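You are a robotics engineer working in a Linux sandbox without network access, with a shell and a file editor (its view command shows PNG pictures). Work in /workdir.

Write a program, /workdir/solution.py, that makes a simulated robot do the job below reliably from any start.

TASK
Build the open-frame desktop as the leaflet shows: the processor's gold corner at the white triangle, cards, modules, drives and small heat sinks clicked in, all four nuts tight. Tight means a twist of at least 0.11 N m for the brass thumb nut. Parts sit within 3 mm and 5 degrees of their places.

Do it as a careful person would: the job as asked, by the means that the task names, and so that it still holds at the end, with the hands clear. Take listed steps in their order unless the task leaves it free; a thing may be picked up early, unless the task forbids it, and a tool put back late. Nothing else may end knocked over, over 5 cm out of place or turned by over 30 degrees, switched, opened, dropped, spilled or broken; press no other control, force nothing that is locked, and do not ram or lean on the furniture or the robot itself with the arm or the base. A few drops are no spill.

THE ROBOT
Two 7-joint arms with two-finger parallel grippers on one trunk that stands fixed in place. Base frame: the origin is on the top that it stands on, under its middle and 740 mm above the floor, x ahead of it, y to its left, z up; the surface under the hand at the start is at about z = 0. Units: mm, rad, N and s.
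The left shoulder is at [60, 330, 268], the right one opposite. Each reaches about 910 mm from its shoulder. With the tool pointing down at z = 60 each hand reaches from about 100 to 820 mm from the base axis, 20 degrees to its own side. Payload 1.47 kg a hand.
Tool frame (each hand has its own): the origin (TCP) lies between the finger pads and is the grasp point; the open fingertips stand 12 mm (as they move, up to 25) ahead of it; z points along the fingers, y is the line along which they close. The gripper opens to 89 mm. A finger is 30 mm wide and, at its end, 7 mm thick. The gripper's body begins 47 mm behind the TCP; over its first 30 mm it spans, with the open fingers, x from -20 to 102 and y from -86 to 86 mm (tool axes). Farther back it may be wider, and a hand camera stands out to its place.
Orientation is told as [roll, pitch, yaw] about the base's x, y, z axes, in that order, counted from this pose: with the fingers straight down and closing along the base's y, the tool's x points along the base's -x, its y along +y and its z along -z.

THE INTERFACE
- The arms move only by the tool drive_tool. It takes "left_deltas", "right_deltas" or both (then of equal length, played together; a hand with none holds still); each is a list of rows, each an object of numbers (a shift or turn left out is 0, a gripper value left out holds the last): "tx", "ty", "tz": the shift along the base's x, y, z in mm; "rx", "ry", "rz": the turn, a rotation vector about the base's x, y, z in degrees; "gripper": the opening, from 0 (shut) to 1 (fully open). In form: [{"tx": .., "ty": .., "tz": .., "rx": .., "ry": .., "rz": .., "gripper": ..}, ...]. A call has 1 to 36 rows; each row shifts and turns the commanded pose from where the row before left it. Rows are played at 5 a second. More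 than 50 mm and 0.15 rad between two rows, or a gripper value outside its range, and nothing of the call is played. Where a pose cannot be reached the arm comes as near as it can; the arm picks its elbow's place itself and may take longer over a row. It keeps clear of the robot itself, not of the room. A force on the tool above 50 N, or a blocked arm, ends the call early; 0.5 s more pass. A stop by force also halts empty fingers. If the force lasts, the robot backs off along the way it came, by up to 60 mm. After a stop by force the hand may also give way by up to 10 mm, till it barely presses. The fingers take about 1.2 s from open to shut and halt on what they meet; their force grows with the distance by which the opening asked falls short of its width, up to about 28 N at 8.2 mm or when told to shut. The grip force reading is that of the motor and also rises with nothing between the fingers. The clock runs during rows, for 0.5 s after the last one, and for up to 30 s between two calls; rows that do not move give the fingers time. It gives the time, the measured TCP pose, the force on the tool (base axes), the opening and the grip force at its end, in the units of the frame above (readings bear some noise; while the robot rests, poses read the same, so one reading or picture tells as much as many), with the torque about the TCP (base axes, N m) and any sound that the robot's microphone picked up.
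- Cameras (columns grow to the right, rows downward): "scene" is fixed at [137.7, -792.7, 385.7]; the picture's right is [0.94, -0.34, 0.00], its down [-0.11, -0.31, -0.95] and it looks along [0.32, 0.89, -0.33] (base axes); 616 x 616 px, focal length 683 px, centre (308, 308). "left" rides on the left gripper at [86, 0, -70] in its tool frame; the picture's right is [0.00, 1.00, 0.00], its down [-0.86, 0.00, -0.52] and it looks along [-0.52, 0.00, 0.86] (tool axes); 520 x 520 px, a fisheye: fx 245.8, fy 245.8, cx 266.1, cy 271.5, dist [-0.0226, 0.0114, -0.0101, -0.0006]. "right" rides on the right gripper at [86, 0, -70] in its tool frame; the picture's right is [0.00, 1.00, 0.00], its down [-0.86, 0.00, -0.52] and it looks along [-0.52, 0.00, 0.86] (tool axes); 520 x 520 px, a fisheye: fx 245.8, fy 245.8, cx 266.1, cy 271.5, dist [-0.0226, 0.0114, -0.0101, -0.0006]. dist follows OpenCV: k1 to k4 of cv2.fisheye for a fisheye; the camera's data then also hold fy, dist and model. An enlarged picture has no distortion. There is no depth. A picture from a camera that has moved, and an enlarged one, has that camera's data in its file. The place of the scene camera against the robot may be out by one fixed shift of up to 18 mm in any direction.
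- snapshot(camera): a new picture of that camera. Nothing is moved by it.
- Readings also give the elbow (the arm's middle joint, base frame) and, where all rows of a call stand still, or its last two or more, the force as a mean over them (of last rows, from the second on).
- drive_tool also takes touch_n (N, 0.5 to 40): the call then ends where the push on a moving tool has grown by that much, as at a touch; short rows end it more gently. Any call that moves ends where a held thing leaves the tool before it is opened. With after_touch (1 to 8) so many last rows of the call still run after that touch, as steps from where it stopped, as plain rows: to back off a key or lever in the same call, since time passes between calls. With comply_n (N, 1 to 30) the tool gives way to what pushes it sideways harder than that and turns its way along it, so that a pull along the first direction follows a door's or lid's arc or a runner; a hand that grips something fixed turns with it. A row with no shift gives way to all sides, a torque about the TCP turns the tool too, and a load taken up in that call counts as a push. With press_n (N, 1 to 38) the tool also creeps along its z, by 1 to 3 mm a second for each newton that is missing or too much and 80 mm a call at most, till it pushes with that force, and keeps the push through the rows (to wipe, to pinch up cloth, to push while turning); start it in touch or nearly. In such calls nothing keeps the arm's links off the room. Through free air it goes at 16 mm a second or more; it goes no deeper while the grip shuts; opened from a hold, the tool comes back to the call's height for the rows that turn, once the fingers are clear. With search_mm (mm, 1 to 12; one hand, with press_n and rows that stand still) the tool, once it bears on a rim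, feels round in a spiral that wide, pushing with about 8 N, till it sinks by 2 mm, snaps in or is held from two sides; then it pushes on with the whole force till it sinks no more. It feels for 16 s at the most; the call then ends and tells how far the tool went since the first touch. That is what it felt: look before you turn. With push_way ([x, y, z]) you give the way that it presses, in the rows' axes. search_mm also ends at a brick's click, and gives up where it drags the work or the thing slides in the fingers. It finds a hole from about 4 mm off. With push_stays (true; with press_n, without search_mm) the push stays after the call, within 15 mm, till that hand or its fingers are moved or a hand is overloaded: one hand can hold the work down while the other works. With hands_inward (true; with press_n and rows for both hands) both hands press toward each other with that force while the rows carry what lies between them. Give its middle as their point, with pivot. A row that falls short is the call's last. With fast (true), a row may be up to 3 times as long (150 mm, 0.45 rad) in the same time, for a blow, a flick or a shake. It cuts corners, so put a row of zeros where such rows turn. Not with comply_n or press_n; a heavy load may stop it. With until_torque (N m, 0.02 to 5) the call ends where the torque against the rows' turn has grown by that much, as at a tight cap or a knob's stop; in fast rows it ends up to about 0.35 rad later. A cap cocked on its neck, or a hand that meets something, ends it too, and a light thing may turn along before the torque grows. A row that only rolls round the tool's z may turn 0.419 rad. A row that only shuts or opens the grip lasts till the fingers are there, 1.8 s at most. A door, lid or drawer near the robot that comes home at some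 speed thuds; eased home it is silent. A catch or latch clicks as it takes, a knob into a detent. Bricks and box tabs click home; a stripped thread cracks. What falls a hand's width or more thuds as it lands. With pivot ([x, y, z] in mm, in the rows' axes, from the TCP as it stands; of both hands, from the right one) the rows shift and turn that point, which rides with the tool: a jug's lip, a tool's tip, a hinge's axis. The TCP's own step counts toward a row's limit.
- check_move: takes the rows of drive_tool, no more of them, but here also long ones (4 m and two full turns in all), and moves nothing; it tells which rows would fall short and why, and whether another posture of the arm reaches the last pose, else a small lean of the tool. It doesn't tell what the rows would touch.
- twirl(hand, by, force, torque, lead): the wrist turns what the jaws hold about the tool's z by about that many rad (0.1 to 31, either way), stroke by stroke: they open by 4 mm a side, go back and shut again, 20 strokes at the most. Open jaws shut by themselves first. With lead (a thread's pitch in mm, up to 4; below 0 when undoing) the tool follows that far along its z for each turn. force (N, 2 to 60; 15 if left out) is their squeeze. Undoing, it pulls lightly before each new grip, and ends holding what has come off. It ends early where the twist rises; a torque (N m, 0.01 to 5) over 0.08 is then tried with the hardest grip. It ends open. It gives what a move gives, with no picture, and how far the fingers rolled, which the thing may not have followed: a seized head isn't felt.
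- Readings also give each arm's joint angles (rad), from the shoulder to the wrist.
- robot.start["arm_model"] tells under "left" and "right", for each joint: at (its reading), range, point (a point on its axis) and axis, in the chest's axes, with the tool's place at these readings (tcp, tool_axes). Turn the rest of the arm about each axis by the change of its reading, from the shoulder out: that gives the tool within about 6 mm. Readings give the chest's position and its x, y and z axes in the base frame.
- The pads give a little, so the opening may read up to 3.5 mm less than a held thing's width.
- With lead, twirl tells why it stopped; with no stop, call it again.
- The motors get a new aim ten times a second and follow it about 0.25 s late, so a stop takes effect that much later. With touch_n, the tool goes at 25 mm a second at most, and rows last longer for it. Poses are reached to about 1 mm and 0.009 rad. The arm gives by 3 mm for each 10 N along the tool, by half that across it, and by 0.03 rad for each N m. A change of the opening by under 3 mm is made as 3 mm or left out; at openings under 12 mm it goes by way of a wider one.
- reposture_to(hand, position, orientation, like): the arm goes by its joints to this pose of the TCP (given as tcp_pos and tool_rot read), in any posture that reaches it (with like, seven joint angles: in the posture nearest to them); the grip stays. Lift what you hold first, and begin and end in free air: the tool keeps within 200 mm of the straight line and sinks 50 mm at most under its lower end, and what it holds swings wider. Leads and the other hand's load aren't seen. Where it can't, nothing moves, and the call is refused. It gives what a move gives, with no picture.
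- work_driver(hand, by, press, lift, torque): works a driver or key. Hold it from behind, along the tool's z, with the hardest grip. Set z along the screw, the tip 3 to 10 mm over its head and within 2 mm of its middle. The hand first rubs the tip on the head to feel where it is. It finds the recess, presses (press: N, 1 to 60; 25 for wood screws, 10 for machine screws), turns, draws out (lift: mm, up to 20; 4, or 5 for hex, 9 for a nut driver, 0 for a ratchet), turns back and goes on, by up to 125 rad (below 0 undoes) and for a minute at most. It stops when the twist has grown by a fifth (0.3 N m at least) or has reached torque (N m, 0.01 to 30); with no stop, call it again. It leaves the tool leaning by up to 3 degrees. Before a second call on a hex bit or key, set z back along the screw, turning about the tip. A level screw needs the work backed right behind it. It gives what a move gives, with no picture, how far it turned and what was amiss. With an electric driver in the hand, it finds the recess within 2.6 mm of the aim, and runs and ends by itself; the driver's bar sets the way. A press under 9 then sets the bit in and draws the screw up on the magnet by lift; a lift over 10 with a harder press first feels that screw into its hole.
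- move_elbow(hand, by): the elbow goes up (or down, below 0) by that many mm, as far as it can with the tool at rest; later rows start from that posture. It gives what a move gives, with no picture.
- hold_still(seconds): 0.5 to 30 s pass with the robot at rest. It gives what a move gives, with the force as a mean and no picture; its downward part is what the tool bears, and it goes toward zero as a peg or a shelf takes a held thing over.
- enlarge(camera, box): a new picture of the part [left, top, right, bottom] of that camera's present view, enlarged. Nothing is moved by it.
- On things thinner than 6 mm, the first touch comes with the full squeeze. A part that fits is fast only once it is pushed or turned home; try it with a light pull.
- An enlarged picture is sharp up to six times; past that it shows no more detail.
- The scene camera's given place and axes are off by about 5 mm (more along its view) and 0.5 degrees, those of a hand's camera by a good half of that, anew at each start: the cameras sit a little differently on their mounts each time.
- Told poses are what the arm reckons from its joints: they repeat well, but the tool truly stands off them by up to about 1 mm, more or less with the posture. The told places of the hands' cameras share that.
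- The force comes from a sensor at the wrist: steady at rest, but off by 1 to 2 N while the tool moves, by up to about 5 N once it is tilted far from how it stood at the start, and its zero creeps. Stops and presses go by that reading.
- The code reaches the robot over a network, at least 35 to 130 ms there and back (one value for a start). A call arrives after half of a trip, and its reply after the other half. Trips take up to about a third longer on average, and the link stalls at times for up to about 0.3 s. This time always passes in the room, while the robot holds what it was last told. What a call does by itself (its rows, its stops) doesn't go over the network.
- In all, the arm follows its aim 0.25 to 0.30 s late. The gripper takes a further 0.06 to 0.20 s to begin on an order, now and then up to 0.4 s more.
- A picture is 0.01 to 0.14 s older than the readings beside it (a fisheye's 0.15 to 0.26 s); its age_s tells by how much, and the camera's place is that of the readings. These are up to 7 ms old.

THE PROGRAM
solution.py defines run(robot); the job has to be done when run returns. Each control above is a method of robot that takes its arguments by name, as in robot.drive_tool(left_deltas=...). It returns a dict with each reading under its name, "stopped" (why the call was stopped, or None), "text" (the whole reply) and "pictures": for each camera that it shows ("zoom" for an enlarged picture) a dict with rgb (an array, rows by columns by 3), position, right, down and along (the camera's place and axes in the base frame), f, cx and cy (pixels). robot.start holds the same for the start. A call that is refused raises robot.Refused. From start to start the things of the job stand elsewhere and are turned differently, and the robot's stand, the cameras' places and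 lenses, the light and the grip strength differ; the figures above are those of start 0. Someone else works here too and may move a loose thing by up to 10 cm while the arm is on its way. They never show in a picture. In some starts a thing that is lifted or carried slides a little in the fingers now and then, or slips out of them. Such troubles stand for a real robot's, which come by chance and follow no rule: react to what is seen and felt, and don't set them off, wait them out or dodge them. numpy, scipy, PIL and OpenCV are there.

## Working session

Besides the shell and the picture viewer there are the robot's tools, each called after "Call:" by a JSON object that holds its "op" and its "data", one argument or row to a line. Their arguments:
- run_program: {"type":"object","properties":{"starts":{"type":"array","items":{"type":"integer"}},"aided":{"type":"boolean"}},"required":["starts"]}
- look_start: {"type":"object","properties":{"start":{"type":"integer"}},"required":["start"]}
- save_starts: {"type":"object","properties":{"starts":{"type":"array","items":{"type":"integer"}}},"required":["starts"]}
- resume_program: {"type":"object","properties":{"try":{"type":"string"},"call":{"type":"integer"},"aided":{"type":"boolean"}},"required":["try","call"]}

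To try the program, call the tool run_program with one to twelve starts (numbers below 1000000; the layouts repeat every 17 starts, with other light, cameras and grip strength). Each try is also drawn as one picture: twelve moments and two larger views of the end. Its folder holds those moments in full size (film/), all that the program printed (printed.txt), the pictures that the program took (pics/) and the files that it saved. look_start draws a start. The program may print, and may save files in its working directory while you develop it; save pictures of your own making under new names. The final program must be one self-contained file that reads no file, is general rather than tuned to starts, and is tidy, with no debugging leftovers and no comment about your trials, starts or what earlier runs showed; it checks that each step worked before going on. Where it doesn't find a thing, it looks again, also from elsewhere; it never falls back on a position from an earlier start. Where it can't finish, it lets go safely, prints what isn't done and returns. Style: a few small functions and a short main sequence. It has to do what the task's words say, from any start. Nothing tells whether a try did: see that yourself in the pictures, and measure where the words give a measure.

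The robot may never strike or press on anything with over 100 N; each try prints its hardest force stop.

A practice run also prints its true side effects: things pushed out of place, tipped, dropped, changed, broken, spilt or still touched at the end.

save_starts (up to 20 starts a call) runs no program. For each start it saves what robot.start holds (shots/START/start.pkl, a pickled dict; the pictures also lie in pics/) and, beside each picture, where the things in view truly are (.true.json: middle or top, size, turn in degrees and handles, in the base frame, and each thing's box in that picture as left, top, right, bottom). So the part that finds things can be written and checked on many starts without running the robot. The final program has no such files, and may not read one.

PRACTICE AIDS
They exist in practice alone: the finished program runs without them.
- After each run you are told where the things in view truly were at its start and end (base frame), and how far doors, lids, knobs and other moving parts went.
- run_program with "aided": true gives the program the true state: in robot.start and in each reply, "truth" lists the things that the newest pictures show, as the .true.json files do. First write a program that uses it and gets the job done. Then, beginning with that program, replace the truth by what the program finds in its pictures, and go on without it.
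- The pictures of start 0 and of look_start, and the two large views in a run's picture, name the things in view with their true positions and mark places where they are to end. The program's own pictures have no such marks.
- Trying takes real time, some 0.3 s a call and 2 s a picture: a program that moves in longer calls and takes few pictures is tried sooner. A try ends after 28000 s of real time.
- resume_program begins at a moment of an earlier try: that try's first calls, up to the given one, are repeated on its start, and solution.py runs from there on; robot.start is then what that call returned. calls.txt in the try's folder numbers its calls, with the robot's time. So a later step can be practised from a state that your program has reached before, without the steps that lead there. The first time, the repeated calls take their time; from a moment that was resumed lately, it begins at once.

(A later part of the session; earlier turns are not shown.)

Call:
{"op": "run_program", "data": {
  "starts": [51,52,53,54,55,56,57,58,59,60,61,62],
  "aided": true
}}

```text
start 51: the program crashed; ended at 125 s after 79 calls; force stops 0; side effects: none; picture: runs/023_start51/film.png
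truly, at the start (base frame, mm): computer frame middle [381.0, 117.0, 40.0], turned -89.0 degrees; processor middle [445.0, -188.0, 20.0], turned -96.0 degrees; processor cooler middle [129.0, 39.0, 13.0], turned -136.0 degrees; cooler fan middle [125.0, -197.0, 8.0], turned -49.0 degrees; network card middle [368.0, 556.0, 11.0], turned 95.0 degrees; graphics card middle [344.0, 457.0, 44.0], turned -90.0 degrees; memory stick middle [345.0, 409.0, 26.0], turned -90.0 degrees; memory stick middle [345.0, 365.0, 26.0], turned -90.0 degrees; teal disk drive middle [516.0, -328.0, 61.0], turned -96.0 degrees; orange disk drive middle [471.0, -323.0, 61.0], turned -96.0 degrees; purple disk drive middle [427.0, -319.0, 61.0], turned -96.0 degrees; power module middle [561.0, -247.0, 11.0], turned -26.0 degrees; flash module middle [519.0, -206.0, 30.0], turned -96.0 degrees; chipset heat sink middle [302.0, -256.0, 7.0], turned -180.0 degrees; regulator heat sink middle [346.0, -323.0, 8.0], turned -111.0 degrees; brass thumb nut middle [352.0, -106.0, 6.0], turned 155.0 degrees
truly, at the end (base frame, mm): computer frame middle [381.0, 117.0, 40.0], turned -89.0 degrees; processor middle [445.0, -188.0, 20.0], turned -96.0 degrees; processor cooler middle [129.0, 39.0, 13.0], turned -136.0 degrees; cooler fan middle [125.0, -197.0, 8.0], turned -49.0 degrees; network card middle [368.0, 556.0, 11.0], turned 95.0 degrees; graphics card middle [344.0, 457.0, 44.0], turned -90.0 degrees; memory stick middle [345.0, 409.0, 26.0], turned -90.0 degrees; memory stick middle [345.0, 365.0, 26.0], turned -90.0 degrees; teal disk drive middle [516.0, -328.0, 61.0], turned -96.0 degrees; orange disk drive middle [471.0, -323.0, 61.0], turned -96.0 degrees; purple disk drive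 middle [427.0, -319.0, 61.0], turned -96.0 degrees; power module middle [561.0, -247.0, 11.0], turned -26.0 degrees; flash module middle [519.0, -206.0, 30.0], turned -96.0 degrees; coin cell middle [522.0, -161.0, 18.0], turned -96.0 degrees; chipset heat sink middle [302.0, -256.0, 7.0], turned -180.0 degrees; regulator heat sink middle [346.0, -323.0, 8.0], turned -111.0 degrees
Traceback (most recent call last):
  File "solution.py", line 2059, in run
    spy=devlog.Spy(robot); _run(spy); devlog.final(spy)
                           ~~~~^^^^^
  File "solution.py", line 2037, in run
    survey(bench)
    ~~~~~~^^^^^^^
  File "/workdir/devlog.py", line 105, in survey
    def survey(bench): s0(bench); save_state(bench,'survey'); log('walls',bench.back,bench.left)
                       ~~^^^^^^^
  File "solution.py", line 1589, in survey
    bench.set_walls(table_edge(views, 0, bench.leaflet.place[0, 3] + 120), table_edge(views, 1, bench.left - 40) + 6)
                    ~~~~~~~~~~^^^^^^^^^^^^^^^^^^^^^^^^^^^^^^^^^^^^^^^^^^^
  File "solution.py", line 721, in table_edge
    drop = share[:-45] - np.lib.stride_tricks.sliding_window_view(share[6:], 40).max(1)
                         ~~~~~~~~~~~~~~~~~~~~~~~~~~~~~~~~~~~~~~~~^^^^^^^^^^^^^^^
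ValueError: window shape cannot be larger than input array shape

start 52: the program ran to its end; ended at 4707 s after 2295 calls; force stops 0; side effects: none; picture: runs/023_start52/film.png
truly, at the start (base frame, mm): computer frame middle [380.0, 247.0, 40.0], turned -90.0 degrees; processor middle [441.0, -79.0, 20.0], turned -87.0 degrees; processor cooler middle [247.0, -5.0, 13.0], turned 91.0 degrees; cooler fan middle [91.0, -208.0, 8.0], turned 38.0 degrees; network card middle [381.0, 667.0, 8.0], turned 173.0 degrees; graphics card middle [478.0, 550.0, 8.0], turned 98.0 degrees; memory stick middle [345.0, 509.0, 26.0], turned -90.0 degrees; memory stick middle [345.0, 465.0, 26.0], turned -90.0 degrees; teal disk drive middle [534.0, -206.0, 61.0], turned -87.0 degrees; orange disk drive middle [489.0, -209.0, 61.0], turned -87.0 degrees; purple disk drive middle [444.0, -211.0, 61.0], turned -87.0 degrees; power module middle [515.0, -130.0, 29.0], turned -87.0 degrees; flash module middle [517.0, -85.0, 30.0], turned -87.0 degrees; coin cell middle [513.0, -40.0, 18.0], turned -87.0 degrees; chipset heat sink middle [285.0, -138.0, 7.0], turned -155.0 degrees; regulator heat sink middle [234.0, -248.0, 8.0], turned 177.0 degrees
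truly, at the end (base frame, mm): computer frame middle [376.0, 248.0, 40.0], turned -91.0 degrees; processor middle [401.0, 250.0, 28.0], turned -91.0 degrees; processor cooler middle [401.0, 250.0, 43.0], turned 90.0 degrees; cooler fan middle [401.0, 251.0, 64.0], turned 90.0 degrees; network card middle [439.0, 403.0, 60.0], turned -90.0 degrees; graphics card middle [421.0, 359.0, 60.0], turned -91.0 degrees; memory stick middle [402.0, 314.0, 42.0], turned -91.0 degrees; memory stick middle [401.0, 188.0, 42.0], turned -91.0 degrees; teal disk drive middle [390.0, 117.0, 71.0], turned -91.0 degrees; orange disk drive middle [345.0, 117.0, 71.0], turned -91.0 degrees; purple disk drive middle [435.0, 116.0, 71.0], turned -91.0 degrees; power module middle [288.0, 193.0, 45.0], turned 89.0 degrees; flash module middle [289.0, 327.0, 46.0], turned -90.0 degrees; coin cell middle [289.0, 391.0, 34.0], turned -91.0 degrees; chipset heat sink middle [288.0, 253.0, 29.0], turned -91.0 degrees; regulator heat sink middle [456.0, 250.0, 33.0], turned 89.0 degrees
processor: the processor slipped out of the fingers
processor: the fingers missed the processor
processor: the fingers missed the processor
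processor: the fingers missed the processor
processor: the fingers missed the processor
processor: the fingers missed the processor
processor: the fingers missed the processor
processor: the fingers missed the processor
processor: the fingers missed the processor
FAILED processor
thumb nut: the thumb nut is not home
thumb nut: the fingers missed the thumb nut
thumb nut: the fingers missed the thumb nut
thumb nut: the thumb nut is not home
thumb nut: the thumb nut is no longer where it was
thumb nut: the thumb nut is no longer where it was
thumb nut: the thumb nut is no longer where it was
thumb nut: no grip gets the thumb nut into its place
thumb nut: no grip gets the thumb nut into its place
FAILED thumb nut
thumb nut: the thumb nut slipped out of the fingers
graphics card: the graphics card slipped out of the fingers
The desktop is built.
ASKEW coin t4 y0

start 53: the program ran to its end; ended at 7269 s after 4195 calls; force stops 0; side effects: none; picture: runs/023_start53/film.png
truly, at the start (base frame, mm): computer frame middle [375.0, 140.0, 40.0], turned -90.0 degrees; processor middle [449.0, -175.0, 20.0], turned -84.0 degrees; processor cooler middle [323.0, -92.0, 13.0], turned 160.0 degrees; cooler fan middle [309.0, -223.0, 8.0], turned -89.0 degrees; network card middle [256.0, 507.0, 44.0], turned -101.0 degrees; graphics card middle [353.0, 459.0, 11.0], turned 16.0 degrees; memory stick middle [224.0, 417.0, 26.0], turned -101.0 degrees; memory stick middle [216.0, 373.0, 26.0], turned -101.0 degrees; teal disk drive middle [548.0, -297.0, 61.0], turned -84.0 degrees; orange disk drive middle [503.0, -302.0, 61.0], turned -84.0 degrees; purple disk drive middle [459.0, -307.0, 61.0], turned -84.0 degrees; power module middle [525.0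, -222.0, 29.0], turned -84.0 degrees; flash module middle [525.0, -177.0, 30.0], turned -84.0 degrees; coin cell middle [519.0, -133.0, 18.0], turned -84.0 degrees; chipset heat sink middle [117.0, -242.0, 7.0], turned -120.0 degrees; regulator heat sink middle [367.0, -346.0, 8.0], turned 148.0 degrees
truly, at the end (base frame, mm): computer frame middle [375.0, 140.0, 40.0], turned -90.0 degrees; processor middle [390.0, 139.0, 30.0], turned -88.0 degrees; processor cooler middle [401.0, 143.0, 44.0], turned -90.0 degrees; cooler fan middle [400.0, 143.0, 65.0], turned 0.0 degrees; network card middle [437.0, 296.0, 60.0], turned -90.0 degrees; graphics card middle [419.0, 252.0, 60.0], turned -90.0 degrees; memory stick middle [400.0, 206.0, 42.0], turned -90.0 degrees; memory stick middle [400.0, 80.0, 42.0], turned -90.0 degrees; teal disk drive middle [390.0, 9.0, 71.0], turned 90.0 degrees; orange disk drive middle [345.0, 9.0, 71.0], turned 90.0 degrees; purple disk drive middle [435.0, 9.0, 71.0], turned 90.0 degrees; power module middle [287.0, 84.0, 46.0], turned -90.0 degrees; flash module middle [287.0, 218.0, 46.0], turned -91.0 degrees; coin cell middle [287.0, 282.0, 34.0], turned -90.0 degrees; chipset heat sink middle [287.0, 144.0, 29.0], turned 90.0 degrees; regulator heat sink middle [455.0, 143.0, 33.0], turned 90.0 degrees
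processor: the processor slipped out of the fingers
processor: the fingers missed the processor
processor: the fingers missed the processor
processor: the fingers missed the processor
processor: the fingers missed the processor
processor: the fingers missed the processor
processor: the fingers missed the processor
processor: the fingers missed the processor
processor: the fingers missed the processor
FAILED processor
chipset heat sink: the fingers missed the chipset heat sink
processor cooler: the processor cooler is not home
processor cooler: the processor cooler is not home
processor cooler: the processor cooler is not home
processor cooler: the processor cooler is not home
processor cooler: the processor cooler is not home
processor cooler: the processor cooler is not home
processor cooler: the processor cooler is not home
FAILED processor cooler
cooler fan: the cooler fan is not home
cooler fan: the cooler fan is not home
cooler fan: the cooler fan is not home
cooler fan: the cooler fan is not home
cooler fan: the cooler fan is not home
cooler fan: the cooler fan is not home
cooler fan: the cooler fan is not home
FAILED cooler fan
thumb nut: the thumb nut slipped out of the fingers
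thumb nut: the thumb nut is no longer where it was
thumb nut: the thumb nut is no longer where it was
thumb nut: the thumb nut is no longer where it was
thumb nut: the fingers missed the thumb nut
thumb nut: no hand gets at the thumb nut
thumb nut: no hand gets at the thumb nut
thumb nut: no hand gets at the thumb nut
thumb nut: no hand gets at the thumb nut
FAILED thumb nut
thumb nut: the thumb nut slipped out of the fingers
thumb nut: the fingers missed the thumb nut
thumb nut: the fingers missed the thumb nut
thumb nut: the fingers missed the thumb nut
thumb nut: the fingers missed the thumb nut
thumb nut: the thumb nut slipped out of the fingers
thumb nut: the fingers missed the thumb nut
thumb nut: the thumb nut slipped out of the fingers
thumb nut: the thumb nut is no longer where it was
thumb nut: the thumb nut is no longer where it was
thumb nut: no grip gets the thumb nut into its place
thumb nut: no grip gets the thumb nut into its place
thumb nut: the thumb nut is no longer where it was
thumb nut: no grip gets the thumb nut into its place
FAILED thumb nut
memory stick: the fingers missed the memory stick
The desktop is built.
ASKEW proces t6 y2 proces t6 y0 cooler t6 y0 coin t4 y0

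start 54: the program ran to its end; ended at 2596 s after 1266 calls; force stops 0; side effects: none; picture: runs/023_start54/film.png
truly, at the start (base frame, mm): computer frame middle [380.0, 85.0, 40.0], turned -89.0 degrees; processor middle [448.0, -238.0, 20.0], turned -78.0 degrees; processor cooler middle [298.0, -209.0, 13.0], turned 8.0 degrees; cooler fan middle [112.0, 38.0, 8.0], turned -106.0 degrees; network card middle [439.0, 491.0, 12.0], turned 1.0 degrees; graphics card middle [343.0, 407.0, 44.0], turned -90.0 degrees; memory stick middle [345.0, 359.0, 26.0], turned -90.0 degrees; memory stick middle [345.0, 315.0, 26.0], turned -90.0 degrees; teal disk drive middle [558.0, -350.0, 61.0], turned -78.0 degrees; orange disk drive middle [513.0, -360.0, 61.0], turned -78.0 degrees; purple disk drive middle [469.0, -369.0, 61.0], turned -78.0 degrees; power module middle [527.0, -278.0, 29.0], turned -78.0 degrees; flash module middle [523.0, -233.0, 30.0], turned -78.0 degrees; coin cell middle [513.0, -189.0, 18.0], turned -78.0 degrees; chipset heat sink middle [179.0, -300.0, 7.0], turned -160.0 degrees; regulator heat sink middle [349.0, -314.0, 8.0], turned -82.0 degrees
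truly, at the end (base frame, mm): computer frame middle [378.0, 87.0, 40.0], turned -89.0 degrees; processor middle [403.0, 90.0, 28.0], turned -89.0 degrees; processor cooler middle [403.0, 90.0, 43.0], turned 91.0 degrees; cooler fan middle [404.0, 90.0, 64.0], turned -89.0 degrees; network card middle [436.0, 244.0, 60.0], turned -89.0 degrees; graphics card middle [419.0, 200.0, 60.0], turned -89.0 degrees; memory stick middle [402.0, 153.0, 42.0], turned -89.0 degrees; memory stick middle [404.0, 28.0, 42.0], turned -89.0 degrees; teal disk drive middle [396.0, -44.0, 71.0], turned 91.0 degrees; orange disk drive middle [351.0, -45.0, 71.0], turned 91.0 degrees; purple disk drive middle [441.0, -43.0, 71.0], turned 91.0 degrees; power module middle [291.0, 29.0, 45.0], turned -89.0 degrees; flash module middle [288.0, 163.0, 46.0], turned -90.0 degrees; coin cell middle [286.0, 227.0, 34.0], turned -88.0 degrees; chipset heat sink middle [290.0, 89.0, 29.0], turned -179.0 degrees; regulator heat sink middle [458.0, 92.0, 33.0], turned 91.0 degrees
thumb nut: the fingers missed the thumb nut
network card: reposture_to was refused: it found no way there; nothing moved
network card: reposture_to was refused: it found no way there; nothing moved
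network card: reposture_to was refused: it found no way there; nothing moved
network card: reposture_to was refused: it found no way there; nothing moved
network card: reposture_to was refused: it found no way there; nothing moved
network card: reposture_to was refused: it found no way there; nothing moved
The desktop is built.
ASKEW coin t4 y1

start 55: the program ran to its end; ended at 2558 s after 1199 calls; force stops 0; side effects: none; picture: runs/023_start55/film.png
truly, at the start (base frame, mm): computer frame middle [386.0, 117.0, 40.0], turned -91.0 degrees; processor middle [417.0, -183.0, 20.0], turned -94.0 degrees; processor cooler middle [136.0, 41.0, 13.0], turned -175.0 degrees; cooler fan middle [172.0, -99.0, 8.0], turned 141.0 degrees; network card middle [299.0, 528.0, 8.0], turned -73.0 degrees; graphics card middle [516.0, 453.0, 8.0], turned -86.0 degrees; memory stick middle [339.0, 385.0, 26.0], turned -87.0 degrees; memory stick middle [341.0, 341.0, 26.0], turned -87.0 degrees; teal disk drive middle [492.0, -321.0, 61.0], turned -94.0 degrees; orange disk drive middle [447.0, -318.0, 61.0], turned -94.0 degrees; purple disk drive middle [402.0, -314.0, 61.0], turned -94.0 degrees; power module middle [483.0, -243.0, 29.0], turned -94.0 degrees; flash module middle [491.0, -199.0, 30.0], turned -94.0 degrees; coin cell middle [494.0, -154.0, 18.0], turned -94.0 degrees; chipset heat sink middle [143.0, -206.0, 7.0], turned -128.0 degrees; regulator heat sink middle [217.0, -319.0, 11.0], turned -101.0 degrees
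truly, at the end (base frame, mm): computer frame middle [386.0, 117.0, 40.0], turned -91.0 degrees; processor middle [411.0, 119.0, 28.0], turned -91.0 degrees; processor cooler middle [411.0, 119.0, 43.0], turned -91.0 degrees; cooler fan middle [411.0, 119.0, 64.0], turned 179.0 degrees; network card middle [449.0, 272.0, 60.0], turned -91.0 degrees; graphics card middle [431.0, 228.0, 60.0], turned -91.0 degrees; memory stick middle [412.0, 183.0, 42.0], turned -91.0 degrees; memory stick middle [410.0, 57.0, 42.0], turned -91.0 degrees; teal disk drive middle [399.0, -14.0, 71.0], turned -91.0 degrees; orange disk drive middle [354.0, -14.0, 71.0], turned -91.0 degrees; purple disk drive middle [444.0, -15.0, 71.0], turned -91.0 degrees; power module middle [297.0, 62.0, 45.0], turned -90.0 degrees; flash module middle [299.0, 196.0, 46.0], turned -90.0 degrees; coin cell middle [299.0, 260.0, 34.0], turned -90.0 degrees; chipset heat sink middle [298.0, 122.0, 29.0], turned 179.0 degrees; regulator heat sink middle [466.0, 119.0, 33.0], turned -91.0 degrees
chipset heat sink: the fingers missed the chipset heat sink
thumb nut: the fingers missed the thumb nut
network card: the network card is no longer where it was
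network card: the network card is no longer where it was
The desktop is built.
ASKEW coin t3 y1

start 56: the program ran to its end; ended at 2651 s after 1218 calls; force stops 0; side effects: none; picture: runs/023_start56/film.png
truly, at the start (base frame, mm): computer frame middle [296.0, 230.0, 40.0], turned -87.0 degrees; processor middle [447.0, -81.0, 20.0], turned -87.0 degrees; processor cooler middle [336.0, -149.0, 13.0], turned -86.0 degrees; cooler fan middle [133.0, -199.0, 8.0], turned 121.0 degrees; network card middle [470.0, 629.0, 44.0], turned -90.0 degrees; graphics card middle [454.0, 582.0, 44.0], turned -91.0 degrees; memory stick middle [455.0, 535.0, 26.0], turned -90.0 degrees; memory stick middle [455.0, 491.0, 26.0], turned -90.0 degrees; teal disk drive middle [540.0, -208.0, 61.0], turned -87.0 degrees; orange disk drive middle [495.0, -210.0, 61.0], turned -87.0 degrees; purple disk drive middle [450.0, -213.0, 61.0], turned -87.0 degrees; power module middle [576.0, -150.0, 10.0], turned 43.0 degrees; flash module middle [522.0, -87.0, 30.0], turned -87.0 degrees; coin cell middle [519.0, -42.0, 18.0], turned -87.0 degrees; chipset heat sink middle [249.0, -253.0, 7.0], turned 57.0 degrees; regulator heat sink middle [369.0, -252.0, 8.0], turned -147.0 degrees
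truly, at the end (base frame, mm): computer frame middle [295.0, 228.0, 40.0], turned -88.0 degrees; processor middle [320.0, 232.0, 28.0], turned -88.0 degrees; processor cooler middle [321.0, 232.0, 43.0], turned -87.0 degrees; cooler fan middle [320.0, 232.0, 64.0], turned 92.0 degrees; network card middle [350.0, 387.0, 60.0], turned -87.0 degrees; graphics card middle [334.0, 342.0, 60.0], turned -88.0 degrees; memory stick middle [317.0, 295.0, 42.0], turned -88.0 degrees; memory stick middle [323.0, 169.0, 42.0], turned -88.0 degrees; teal disk drive middle [316.0, 98.0, 71.0], turned -88.0 degrees; orange disk drive middle [271.0, 96.0, 71.0], turned -88.0 degrees; purple disk drive middle [361.0, 100.0, 71.0], turned -88.0 degrees; power module middle [210.0, 169.0, 45.0], turned -88.0 degrees; flash module middle [204.0, 302.0, 46.0], turned -88.0 degrees; coin cell middle [201.0, 366.0, 34.0], turned -88.0 degrees; chipset heat sink middle [207.0, 228.0, 29.0], turned 2.0 degrees; regulator heat sink middle [375.0, 234.0, 33.0], turned 92.0 degrees
regulator heat sink: the regulator heat sink slipped out of the fingers
cooler fan: there is no free way for the right arm
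thumb nut: the thumb nut slipped out of the fingers
The desktop is built.
ASKEW coin t4 y0

start 57: the program ran to its end; ended at 2400 s after 1143 calls; force stops 0; side effects: none; picture: runs/023_start57/film.png
truly, at the start (base frame, mm): computer frame middle [366.0, 136.0, 40.0], turned -89.0 degrees; processor middle [448.0, -164.0, 20.0], turned -97.0 degrees; processor cooler middle [268.0, -330.0, 13.0], turned -59.0 degrees; cooler fan middle [332.0, -161.0, 8.0], turned 46.0 degrees; network card middle [353.0, 560.0, 11.0], turned 98.0 degrees; graphics card middle [388.0, 491.0, 27.0], turned 134.0 degrees; memory stick middle [345.0, 409.0, 26.0], turned -90.0 degrees; memory stick middle [345.0, 365.0, 26.0], turned -90.0 degrees; teal disk drive middle [518.0, -305.0, 61.0], turned -97.0 degrees; orange disk drive middle [473.0, -300.0, 61.0], turned -97.0 degrees; purple disk drive middle [428.0, -295.0, 61.0], turned -97.0 degrees; power module middle [512.0, -227.0, 29.0], turned -97.0 degrees; flash module middle [522.0, -183.0, 30.0], turned -97.0 degrees; coin cell middle [526.0, -138.0, 18.0], turned -97.0 degrees; chipset heat sink middle [146.0, -203.0, 7.0], turned -136.0 degrees; regulator heat sink middle [342.0, -321.0, 8.0], turned 102.0 degrees
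truly, at the end (base frame, mm): computer frame middle [366.0, 136.0, 40.0], turned -89.0 degrees; processor middle [391.0, 139.0, 28.0], turned -89.0 degrees; processor cooler middle [391.0, 139.0, 43.0], turned -89.0 degrees; cooler fan middle [391.0, 139.0, 64.0], turned 91.0 degrees; network card middle [424.0, 293.0, 60.0], turned -89.0 degrees; graphics card middle [407.0, 249.0, 60.0], turned -89.0 degrees; memory stick middle [390.0, 203.0, 42.0], turned -89.0 degrees; memory stick middle [392.0, 77.0, 42.0], turned -89.0 degrees; teal disk drive middle [384.0, 5.0, 71.0], turned -88.0 degrees; orange disk drive middle [339.0, 4.0, 71.0], turned 91.0 degrees; purple disk drive middle [429.0, 6.0, 71.0], turned -89.0 degrees; power module middle [279.0, 78.0, 45.0], turned -88.0 degrees; flash module middle [276.0, 212.0, 46.0], turned -89.0 degrees; coin cell middle [275.0, 276.0, 34.0], turned -89.0 degrees; chipset heat sink middle [278.0, 138.0, 29.0], turned -179.0 degrees; regulator heat sink middle [446.0, 141.0, 33.0], turned 91.0 degrees
thumb nut: the fingers missed the thumb nut
The desktop is built.
ASKEW

start 58: the program ran to its end; ended at 3455 s after 1746 calls; force stops 0; side effects: none; picture: runs/023_start58/film.png
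truly, at the start (base frame, mm): computer frame middle [328.0, 122.0, 40.0], turned -87.0 degrees; processor middle [365.0, -185.0, 20.0], turned -82.0 degrees; processor cooler middle [268.0, -265.0, 13.0], turned -93.0 degrees; cooler fan middle [48.0, -107.0, 8.0], turned 56.0 degrees; network card middle [267.0, 553.0, 12.0], turned 70.0 degrees; graphics card middle [406.0, 443.0, 11.0], turned -25.0 degrees; memory stick middle [295.0, 409.0, 26.0], turned -90.0 degrees; memory stick middle [295.0, 365.0, 26.0], turned -90.0 degrees; teal disk drive middle [467.0, -304.0, 61.0], turned -82.0 degrees; orange disk drive middle [423.0, -310.0, 61.0], turned -82.0 degrees; purple disk drive middle [378.0, -316.0, 61.0], turned -82.0 degrees; power module middle [549.0, -180.0, 7.0], turned 15.0 degrees; flash module middle [441.0, -184.0, 30.0], turned -82.0 degrees; coin cell middle [433.0, -140.0, 18.0], turned -82.0 degrees; chipset heat sink middle [122.0, -262.0, 7.0], turned -95.0 degrees; regulator heat sink middle [240.0, -344.0, 8.0], turned 104.0 degrees
truly, at the end (base frame, mm): computer frame middle [325.0, 123.0, 40.0], turned -86.0 degrees; processor middle [350.0, 127.0, 28.0], turned -86.0 degrees; processor cooler middle [350.0, 127.0, 43.0], turned -86.0 degrees; cooler fan middle [350.0, 127.0, 64.0], turned 94.0 degrees; network card middle [376.0, 283.0, 60.0], turned -86.0 degrees; graphics card middle [357.0, -120.0, 12.0], turned 98.0 degrees; memory stick middle [354.0, 65.0, 42.0], turned -86.0 degrees; memory stick middle [345.0, 190.0, 42.0], turned -86.0 degrees; teal disk drive middle [349.0, -7.0, 71.0], turned -86.0 degrees; orange disk drive middle [304.0, -10.0, 71.0], turned -86.0 degrees; purple disk drive middle [204.0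, -131.0, 53.0], turned -83.0 degrees; power module middle [241.0, 61.0, 45.0], turned -86.0 degrees; flash module middle [232.0, 194.0, 46.0], turned -86.0 degrees; coin cell middle [227.0, 258.0, 34.0], turned -86.0 degrees; chipset heat sink middle [122.0, -262.0, 7.0], turned -95.0 degrees; regulator heat sink middle [405.0, 131.0, 33.0], turned 94.0 degrees
chipset heat sink: reposture_to was refused: it found no way there; nothing moved
chipset heat sink: the fingers missed the chipset heat sink
chipset heat sink: reposture_to was refused: it found no way there; nothing moved
chipset heat sink: the fingers missed the chipset heat sink
chipset heat sink: the fingers missed the chipset heat sink
chipset heat sink: the fingers missed the chipset heat sink
chipset heat sink: reposture_to was refused: it found no way there; nothing moved
chipset heat sink: the fingers missed the chipset heat sink
chipset heat sink: the fingers missed the chipset heat sink
FAILED chipset heat sink
cooler fan: there is no free way for the left arm
graphics card: there is no free way for the left arm
graphics card: there is no free way for the left arm
graphics card: there is no free way for the left arm
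graphics card: there is no free way for the left arm
graphics card: there is no free way for the left arm
graphics card: there is no free way for the left arm
graphics card: there is no free way for the left arm
graphics card: there is no free way for the left arm
graphics card: there is no free way for the left arm
FAILED graphics card
purple disk drive: no hand gets at the purple disk drive
purple disk drive: the purple disk drive keeps changing hands
purple disk drive: the purple disk drive keeps changing hands
purple disk drive: the purple disk drive keeps changing hands
purple disk drive: the purple disk drive keeps changing hands
FAILED purple disk drive
The desktop is built.
ASKEW power t2 y0

start 59: the program ran to its end; ended at 3779 s after 1881 calls; force stops 2, the hardest at 69 N; side effects: none; picture: runs/023_start59/film.png
truly, at the start (base frame, mm): computer frame middle [376.0, 218.0, 40.0], turned -93.0 degrees; processor middle [505.0, -57.0, 20.0], turned -101.0 degrees; processor cooler middle [128.0, -163.0, 13.0], turned -44.0 degrees; cooler fan middle [136.0, 76.0, 8.0], turned 162.0 degrees; network card middle [138.0, 582.0, 13.0], turned 118.0 degrees; graphics card middle [239.0, 561.0, 44.0], turned -62.0 degrees; memory stick middle [263.0, 520.0, 26.0], turned -62.0 degrees; memory stick middle [284.0, 481.0, 26.0], turned -62.0 degrees; teal disk drive middle [563.0, -203.0, 61.0], turned -101.0 degrees; orange disk drive middle [519.0, -195.0, 61.0], turned -101.0 degrees; purple disk drive middle [474.0, -186.0, 61.0], turned -101.0 degrees; power module middle [563.0, -125.0, 29.0], turned -101.0 degrees; flash module middle [577.0, -82.0, 30.0], turned -101.0 degrees; coin cell middle [584.0, -37.0, 18.0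], turned -101.0 degrees; chipset heat sink middle [397.0, -201.0, 7.0], turned 23.0 degrees; regulator heat sink middle [268.0, -181.0, 8.0], turned 108.0 degrees
truly, at the end (base frame, mm): computer frame middle [374.0, 215.0, 40.0], turned -94.0 degrees; processor middle [400.0, 216.0, 28.0], turned -94.0 degrees; processor cooler middle [399.0, 217.0, 43.0], turned -93.0 degrees; cooler fan middle [400.0, 216.0, 64.0], turned 177.0 degrees; network card middle [446.0, 367.0, 60.0], turned -94.0 degrees; graphics card middle [425.0, 324.0, 60.0], turned -93.0 degrees; memory stick middle [404.0, 279.0, 42.0], turned -94.0 degrees; memory stick middle [396.0, 153.0, 42.0], turned -94.0 degrees; teal disk drive middle [381.0, 83.0, 71.0], turned -94.0 degrees; orange disk drive middle [336.0, 86.0, 71.0], turned -94.0 degrees; purple disk drive middle [426.0, 80.0, 71.0], turned -94.0 degrees; power module middle [282.0, 163.0, 46.0], turned 86.0 degrees; flash module middle [575.0, -81.0, 30.0], turned -101.0 degrees; coin cell middle [583.0, -37.0, 18.0], turned -101.0 degrees; chipset heat sink middle [418.0, -278.0, 7.0], turned 21.0 degrees; regulator heat sink middle [454.0, 213.0, 33.0], turned -94.0 degrees
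processor: the processor has moved in the fingers
processor: the processor is no longer where it was
chipset heat sink: the fingers missed the chipset heat sink
chipset heat sink: no grip gets the chipset heat sink into its place
chipset heat sink: no grip gets the chipset heat sink into its place
chipset heat sink: no grip gets the chipset heat sink into its place
chipset heat sink: no grip gets the chipset heat sink into its place
chipset heat sink: no grip gets the chipset heat sink into its place
chipset heat sink: no grip gets the chipset heat sink into its place
chipset heat sink: no grip gets the chipset heat sink into its place
chipset heat sink: no grip gets the chipset heat sink into its place
FAILED chipset heat sink
thumb nut: the thumb nut is not home
thumb nut: the thumb nut is not home
thumb nut: the thumb nut is not home
coin cell: the fingers missed the coin cell
coin cell: the fingers missed the coin cell
coin cell: the fingers missed the coin cell
coin cell: the coin cell is no longer where it was
coin cell: the fingers missed the coin cell
coin cell: the coin cell is no longer where it was
coin cell: the coin cell is no longer where it was
coin cell: the fingers missed the coin cell
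coin cell: the fingers missed the coin cell
FAILED coin cell
flash module: no grip gets the flash module into its place
flash module: no grip gets the flash module into its place
flash module: no grip gets the flash module into its place
flash module: no grip gets the flash module into its place
flash module: no grip gets the flash module into its place
flash module: no grip gets the flash module into its place
flash module: no grip gets the flash module into its place
flash module: no grip gets the flash module into its place
flash module: the flash module was not found
FAILED flash module
The desktop is built.
ASKEW power t4 y0

start 60: the program ran to its end; ended at 2449 s after 1128 calls; force stops 0; side effects: none; picture: runs/023_start60/film.png
truly, at the start (base frame, mm): computer frame middle [329.0, 121.0, 40.0], turned -83.0 degrees; processor middle [430.0, -145.0, 20.0], turned -90.0 degrees; processor cooler middle [114.0, -135.0, 13.0], turned 9.0 degrees; cooler fan middle [239.0, -125.0, 8.0], turned -82.0 degrees; network card middle [386.0, 515.0, 19.0], turned -55.0 degrees; graphics card middle [383.0, 450.0, 44.0], turned -88.0 degrees; memory stick middle [387.0, 402.0, 26.0], turned -87.0 degrees; memory stick middle [389.0, 359.0, 26.0], turned -87.0 degrees; teal disk drive middle [515.0, -277.0, 61.0], turned -90.0 degrees; orange disk drive middle [470.0, -277.0, 61.0], turned -90.0 degrees; purple disk drive middle [425.0, -277.0, 61.0], turned -90.0 degrees; power module middle [589.0, -184.0, 7.0], turned 4.0 degrees; flash module middle [505.0, -155.0, 30.0], turned -90.0 degrees; coin cell middle [504.0, -110.0, 18.0], turned -90.0 degrees; chipset heat sink middle [251.0, -304.0, 7.0], turned -73.0 degrees; regulator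 heat sink middle [316.0, -333.0, 8.0], turned 78.0 degrees
truly, at the end (base frame, mm): computer frame middle [327.0, 123.0, 40.0], turned -82.0 degrees; processor middle [352.0, 129.0, 28.0], turned -82.0 degrees; processor cooler middle [352.0, 129.0, 43.0], turned 98.0 degrees; cooler fan middle [352.0, 130.0, 64.0], turned 7.0 degrees; network card middle [367.0, 286.0, 60.0], turned -82.0 degrees; graphics card middle [355.0, 240.0, 60.0], turned -82.0 degrees; memory stick middle [343.0, 192.0, 42.0], turned -82.0 degrees; memory stick middle [360.0, 67.0, 42.0], turned -82.0 degrees; teal disk drive middle [359.0, -4.0, 71.0], turned -83.0 degrees; orange disk drive middle [314.0, -10.0, 71.0], turned -82.0 degrees; purple disk drive middle [404.0, 1.0, 71.0], turned -82.0 degrees; power module middle [247.0, 56.0, 45.0], turned -82.0 degrees; flash module middle [229.0, 189.0, 46.0], turned -83.0 degrees; coin cell middle [221.0, 253.0, 34.0], turned -83.0 degrees; chipset heat sink middle [239.0, 116.0, 29.0], turned 8.0 degrees; regulator heat sink middle [406.0, 137.0, 33.0], turned 98.0 degrees
thumb nut: the fingers missed the thumb nut
The desktop is built.
ASKEW coin t3 y-1

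start 61: the program ran to its end; ended at 2968 s after 1425 calls; force stops 0; side effects: none; picture: runs/023_start61/film.png
truly, at the start (base frame, mm): computer frame middle [299.0, 92.0, 40.0], turned -3.0 degrees; processor middle [426.0, -243.0, 20.0], turned -87.0 degrees; processor cooler middle [338.0, -158.0, 13.0], turned -78.0 degrees; cooler fan middle [470.0, -129.0, 8.0], turned -90.0 degrees; network card middle [427.0, 446.0, 44.0], turned -90.0 degrees; graphics card middle [412.0, 399.0, 44.0], turned -90.0 degrees; memory stick middle [413.0, 351.0, 26.0], turned -90.0 degrees; memory stick middle [413.0, 307.0, 26.0], turned -90.0 degrees; teal disk drive middle [518.0, -370.0, 61.0], turned -87.0 degrees; orange disk drive middle [473.0, -373.0, 61.0], turned -87.0 degrees; purple disk drive middle [428.0, -375.0, 61.0], turned -87.0 degrees; power module middle [499.0, -294.0, 29.0], turned -87.0 degrees; flash module middle [501.0, -249.0, 30.0], turned -87.0 degrees; coin cell middle [498.0, -204.0, 18.0], turned -87.0 degrees; chipset heat sink middle [186.0, -388.0, 7.0], turned -4.0 degrees; regulator heat sink middle [309.0, -335.0, 11.0], turned -63.0 degrees
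truly, at the end (base frame, mm): computer frame middle [298.0, 92.0, 40.0], turned -3.0 degrees; processor middle [297.0, 118.0, 28.0], turned -3.0 degrees; processor cooler middle [297.0, 118.0, 43.0], turned -3.0 degrees; cooler fan middle [297.0, 118.0, 64.0], turned -3.0 degrees; network card middle [146.0, 162.0, 60.0], turned -3.0 degrees; graphics card middle [189.0, 142.0, 60.0], turned -3.0 degrees; memory stick middle [234.0, 121.0, 42.0], turned 177.0 degrees; memory stick middle [360.0, 114.0, 42.0], turned 177.0 degrees; teal disk drive middle [430.0, 100.0, 71.0], turned -3.0 degrees; orange disk drive middle [428.0, 55.0, 71.0], turned 177.0 degrees; purple disk drive middle [432.0, 145.0, 71.0], turned -3.0 degrees; power module middle [349.0, 1.0, 45.0], turned -3.0 degrees; flash module middle [216.0, 8.0, 46.0], turned -2.0 degrees; coin cell middle [152.0, 12.0, 34.0], turned -3.0 degrees; chipset heat sink middle [290.0, 5.0, 29.0], turned 87.0 degrees; regulator heat sink middle [300.0, 172.0, 33.0], turned -3.0 degrees
processor: the fingers missed the processor
processor: the processor is not home
processor: the fingers missed the processor
processor: the fingers missed the processor
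processor: the processor slipped out of the fingers
processor cooler: the processor cooler is not home
The desktop is built.
ASKEW coin t3 y0

start 62: the program ran to its end; ended at 2937 s after 1293 calls; force stops 0; side effects: none; picture: runs/023_start62/film.png
truly, at the start (base frame, mm): computer frame middle [304.0, 192.0, 40.0], turned -87.0 degrees; processor middle [462.0, -116.0, 20.0], turned -111.0 degrees; processor cooler middle [96.0, -193.0, 13.0], turned 101.0 degrees; cooler fan middle [288.0, -96.0, 8.0], turned -54.0 degrees; network card middle [354.0, 571.0, 13.0], turned 22.0 degrees; graphics card middle [261.0, 520.0, 44.0], turned -95.0 degrees; memory stick middle [258.0, 472.0, 26.0], turned -95.0 degrees; memory stick middle [254.0, 429.0, 26.0], turned -95.0 degrees; teal disk drive middle [495.0, -270.0, 61.0], turned -111.0 degrees; orange disk drive middle [453.0, -254.0, 61.0], turned -111.0 degrees; purple disk drive middle [411.0, -238.0, 61.0], turned -111.0 degrees; power module middle [508.0, -192.0, 29.0], turned -111.0 degrees; flash module middle [529.0, -152.0, 30.0], turned -111.0 degrees; coin cell middle [544.0, -110.0, 18.0], turned -111.0 degrees; chipset heat sink middle [136.0, -268.0, 7.0], turned -62.0 degrees; regulator heat sink middle [323.0, -267.0, 11.0], turned -71.0 degrees
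truly, at the end (base frame, mm): computer frame middle [303.0, 192.0, 40.0], turned -88.0 degrees; processor middle [328.0, 196.0, 28.0], turned -87.0 degrees; processor cooler middle [329.0, 196.0, 43.0], turned 93.0 degrees; cooler fan middle [329.0, 196.0, 64.0], turned 3.0 degrees; network card middle [358.0, 351.0, 60.0], turned -87.0 degrees; graphics card middle [342.0, 306.0, 60.0], turned -88.0 degrees; memory stick middle [325.0, 259.0, 42.0], turned -88.0 degrees; memory stick middle [331.0, 133.0, 42.0], turned -88.0 degrees; teal disk drive middle [324.0, 62.0, 71.0], turned -87.0 degrees; orange disk drive middle [279.0, 60.0, 71.0], turned -88.0 degrees; purple disk drive middle [369.0, 64.0, 71.0], turned -88.0 degrees; power module middle [218.0, 133.0, 45.0], turned -87.0 degrees; flash module middle [212.0, 266.0, 46.0], turned -86.0 degrees; coin cell middle [209.0, 330.0, 35.0], turned -87.0 degrees; chipset heat sink middle [215.0, 192.0, 29.0], turned -88.0 degrees; regulator heat sink middle [383.0, 199.0, 33.0], turned -88.0 degrees
chipset heat sink: the fingers missed the chipset heat sink
thumb nut: the thumb nut is not home
thumb nut: the thumb nut is not home
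The desktop is built.
ASKEW flash t0 y2
```

```bash
cd /workdir; cat runs/023_start51/dev.txt | grep -v ' repos \| hold_ ' | cut -c1-200 | tail -20; sed -n '/^def table_edge/,/^$/p' src/c_vision.py; python3 lg.py 023_start52 0; python3 lg.py 023_start53 0
```

```text
search frame r200 q0.31 at [381.9, 116.8, 25.1] up [0.0, 0.0, 1.0] err  (11.4s)
calibrate left q0.32 [0.8, 1.6, -1.3, -2.6, -0.6, 0.0] (32.1s)
calibrate right q0.46 [1.3, -2.3, -0.7, -0.7, -2.0, -1.0] (32.4s)
search leaflet r200 q0.17 at [810.2, -137.0, 131.1] up [0.0, 0.0, 1.0] err  (4.5s)
search leaflet r120 q0.05 at [685.4, -33.8, 131.0] up [0.0, 0.0, 1.0] err  (5.3s)
def table_edge(views, axis, start):
    """How far beyond start the table's blue reaches along the base's x or y."""
    along, across = np.meshgrid(np.arange(start, 860.0), np.arange(250, 680, 5) if axis else np.arange(-350, 650, 8))
    points = np.stack([across, along, 0 * along] if axis else [along, across, 0 * along], -1)
    blue = np.zeros(along.shape, bool)
    for view in views:
        rgb = view.colours(view.pixels(points))
        blue |= view.shows(points) & (likeness(rgb * 122 / (rgb[..., 1:2] + 1), 0) > 0.05) & (rgb[..., 2] > 50)
    share = np.convolve(blue.mean(0), np.ones(5) / 5, "same")
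    drop = share[:-45] - np.lib.stride_tricks.sliding_window_view(share[6:], 40).max(1)
    return along[0, np.argmax(drop) + 3]
## 023_start52
0 process @88 S22q.47e3 R[30.6] T.52:1.6 h.32:1.3 h.32:0.3 f.27:0.7 h.29:0.6 f.24:0.3 z7.0 z2.1 ~ z2.8 z2.7 % z2.1 z2.3 % z2.2 {slipped out} S600q.43e2 S22q.52e2 R[30.6] T.42:1.3 {fingers missed} S600q.28e2 S22q.60e2 L[30.6] T.43:0.3 {fingers missed} S600q.18e2 S22q.58e2 L[30.6] T.49:0.3 {fingers missed} S600q.24e34 S22q.60e2 R[30.6] T.50:0.7 {fingers missed} S600q.19e32 S22q.58e2 R[30.6] T.42:0.8 {fingers missed} S600q.17e25 S22q.54e2 L[30.6] T.45:0.8 {fingers missed} S600q.21e36 S22q.64e2 L[30.6] T.49:0.8 {fingers missed} S600q.22e38 S22q.57e2 R[30.6] T.49:0.5 {fingers missed} {RESULT False}
## 023_start53
0 process @148 S22q.35e1 R[30.6] T.53:0.3 h.39:0.8 !168 t289 reptool; the commanded pose is now the measured one'} {slipped out} S600q.51e3 S22q.60e3 R[30.6] T.41:1.6 {fingers missed} S600q.33e3 S22q.66e3 L[30.6] T.50:0.4 {fingers missed} S600q.25e24 S22q.56e3 R[30.6] T.39:2.3 {fingers missed} S600q.32e20 S22q.63e3 L[30.6] T.49:0.6 {fingers missed} S600q.29e21 S22q.59e3 R[30.6] T.39:1.9 {fingers missed} S600q.20e28 S22q.59e3 L[30.6] T.49:0.9 {fingers missed} S600q.29e23 S22q.62e3 R[30.6] T.40:1.9 !643 t1150 drld thing left the tool; the commanded pose is no'} {fingers missed} S600q.26e23 S22q.60e2 L[30.6,37.5,30.6] T.50:0.1 {fingers missed} {RESULT False}
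```

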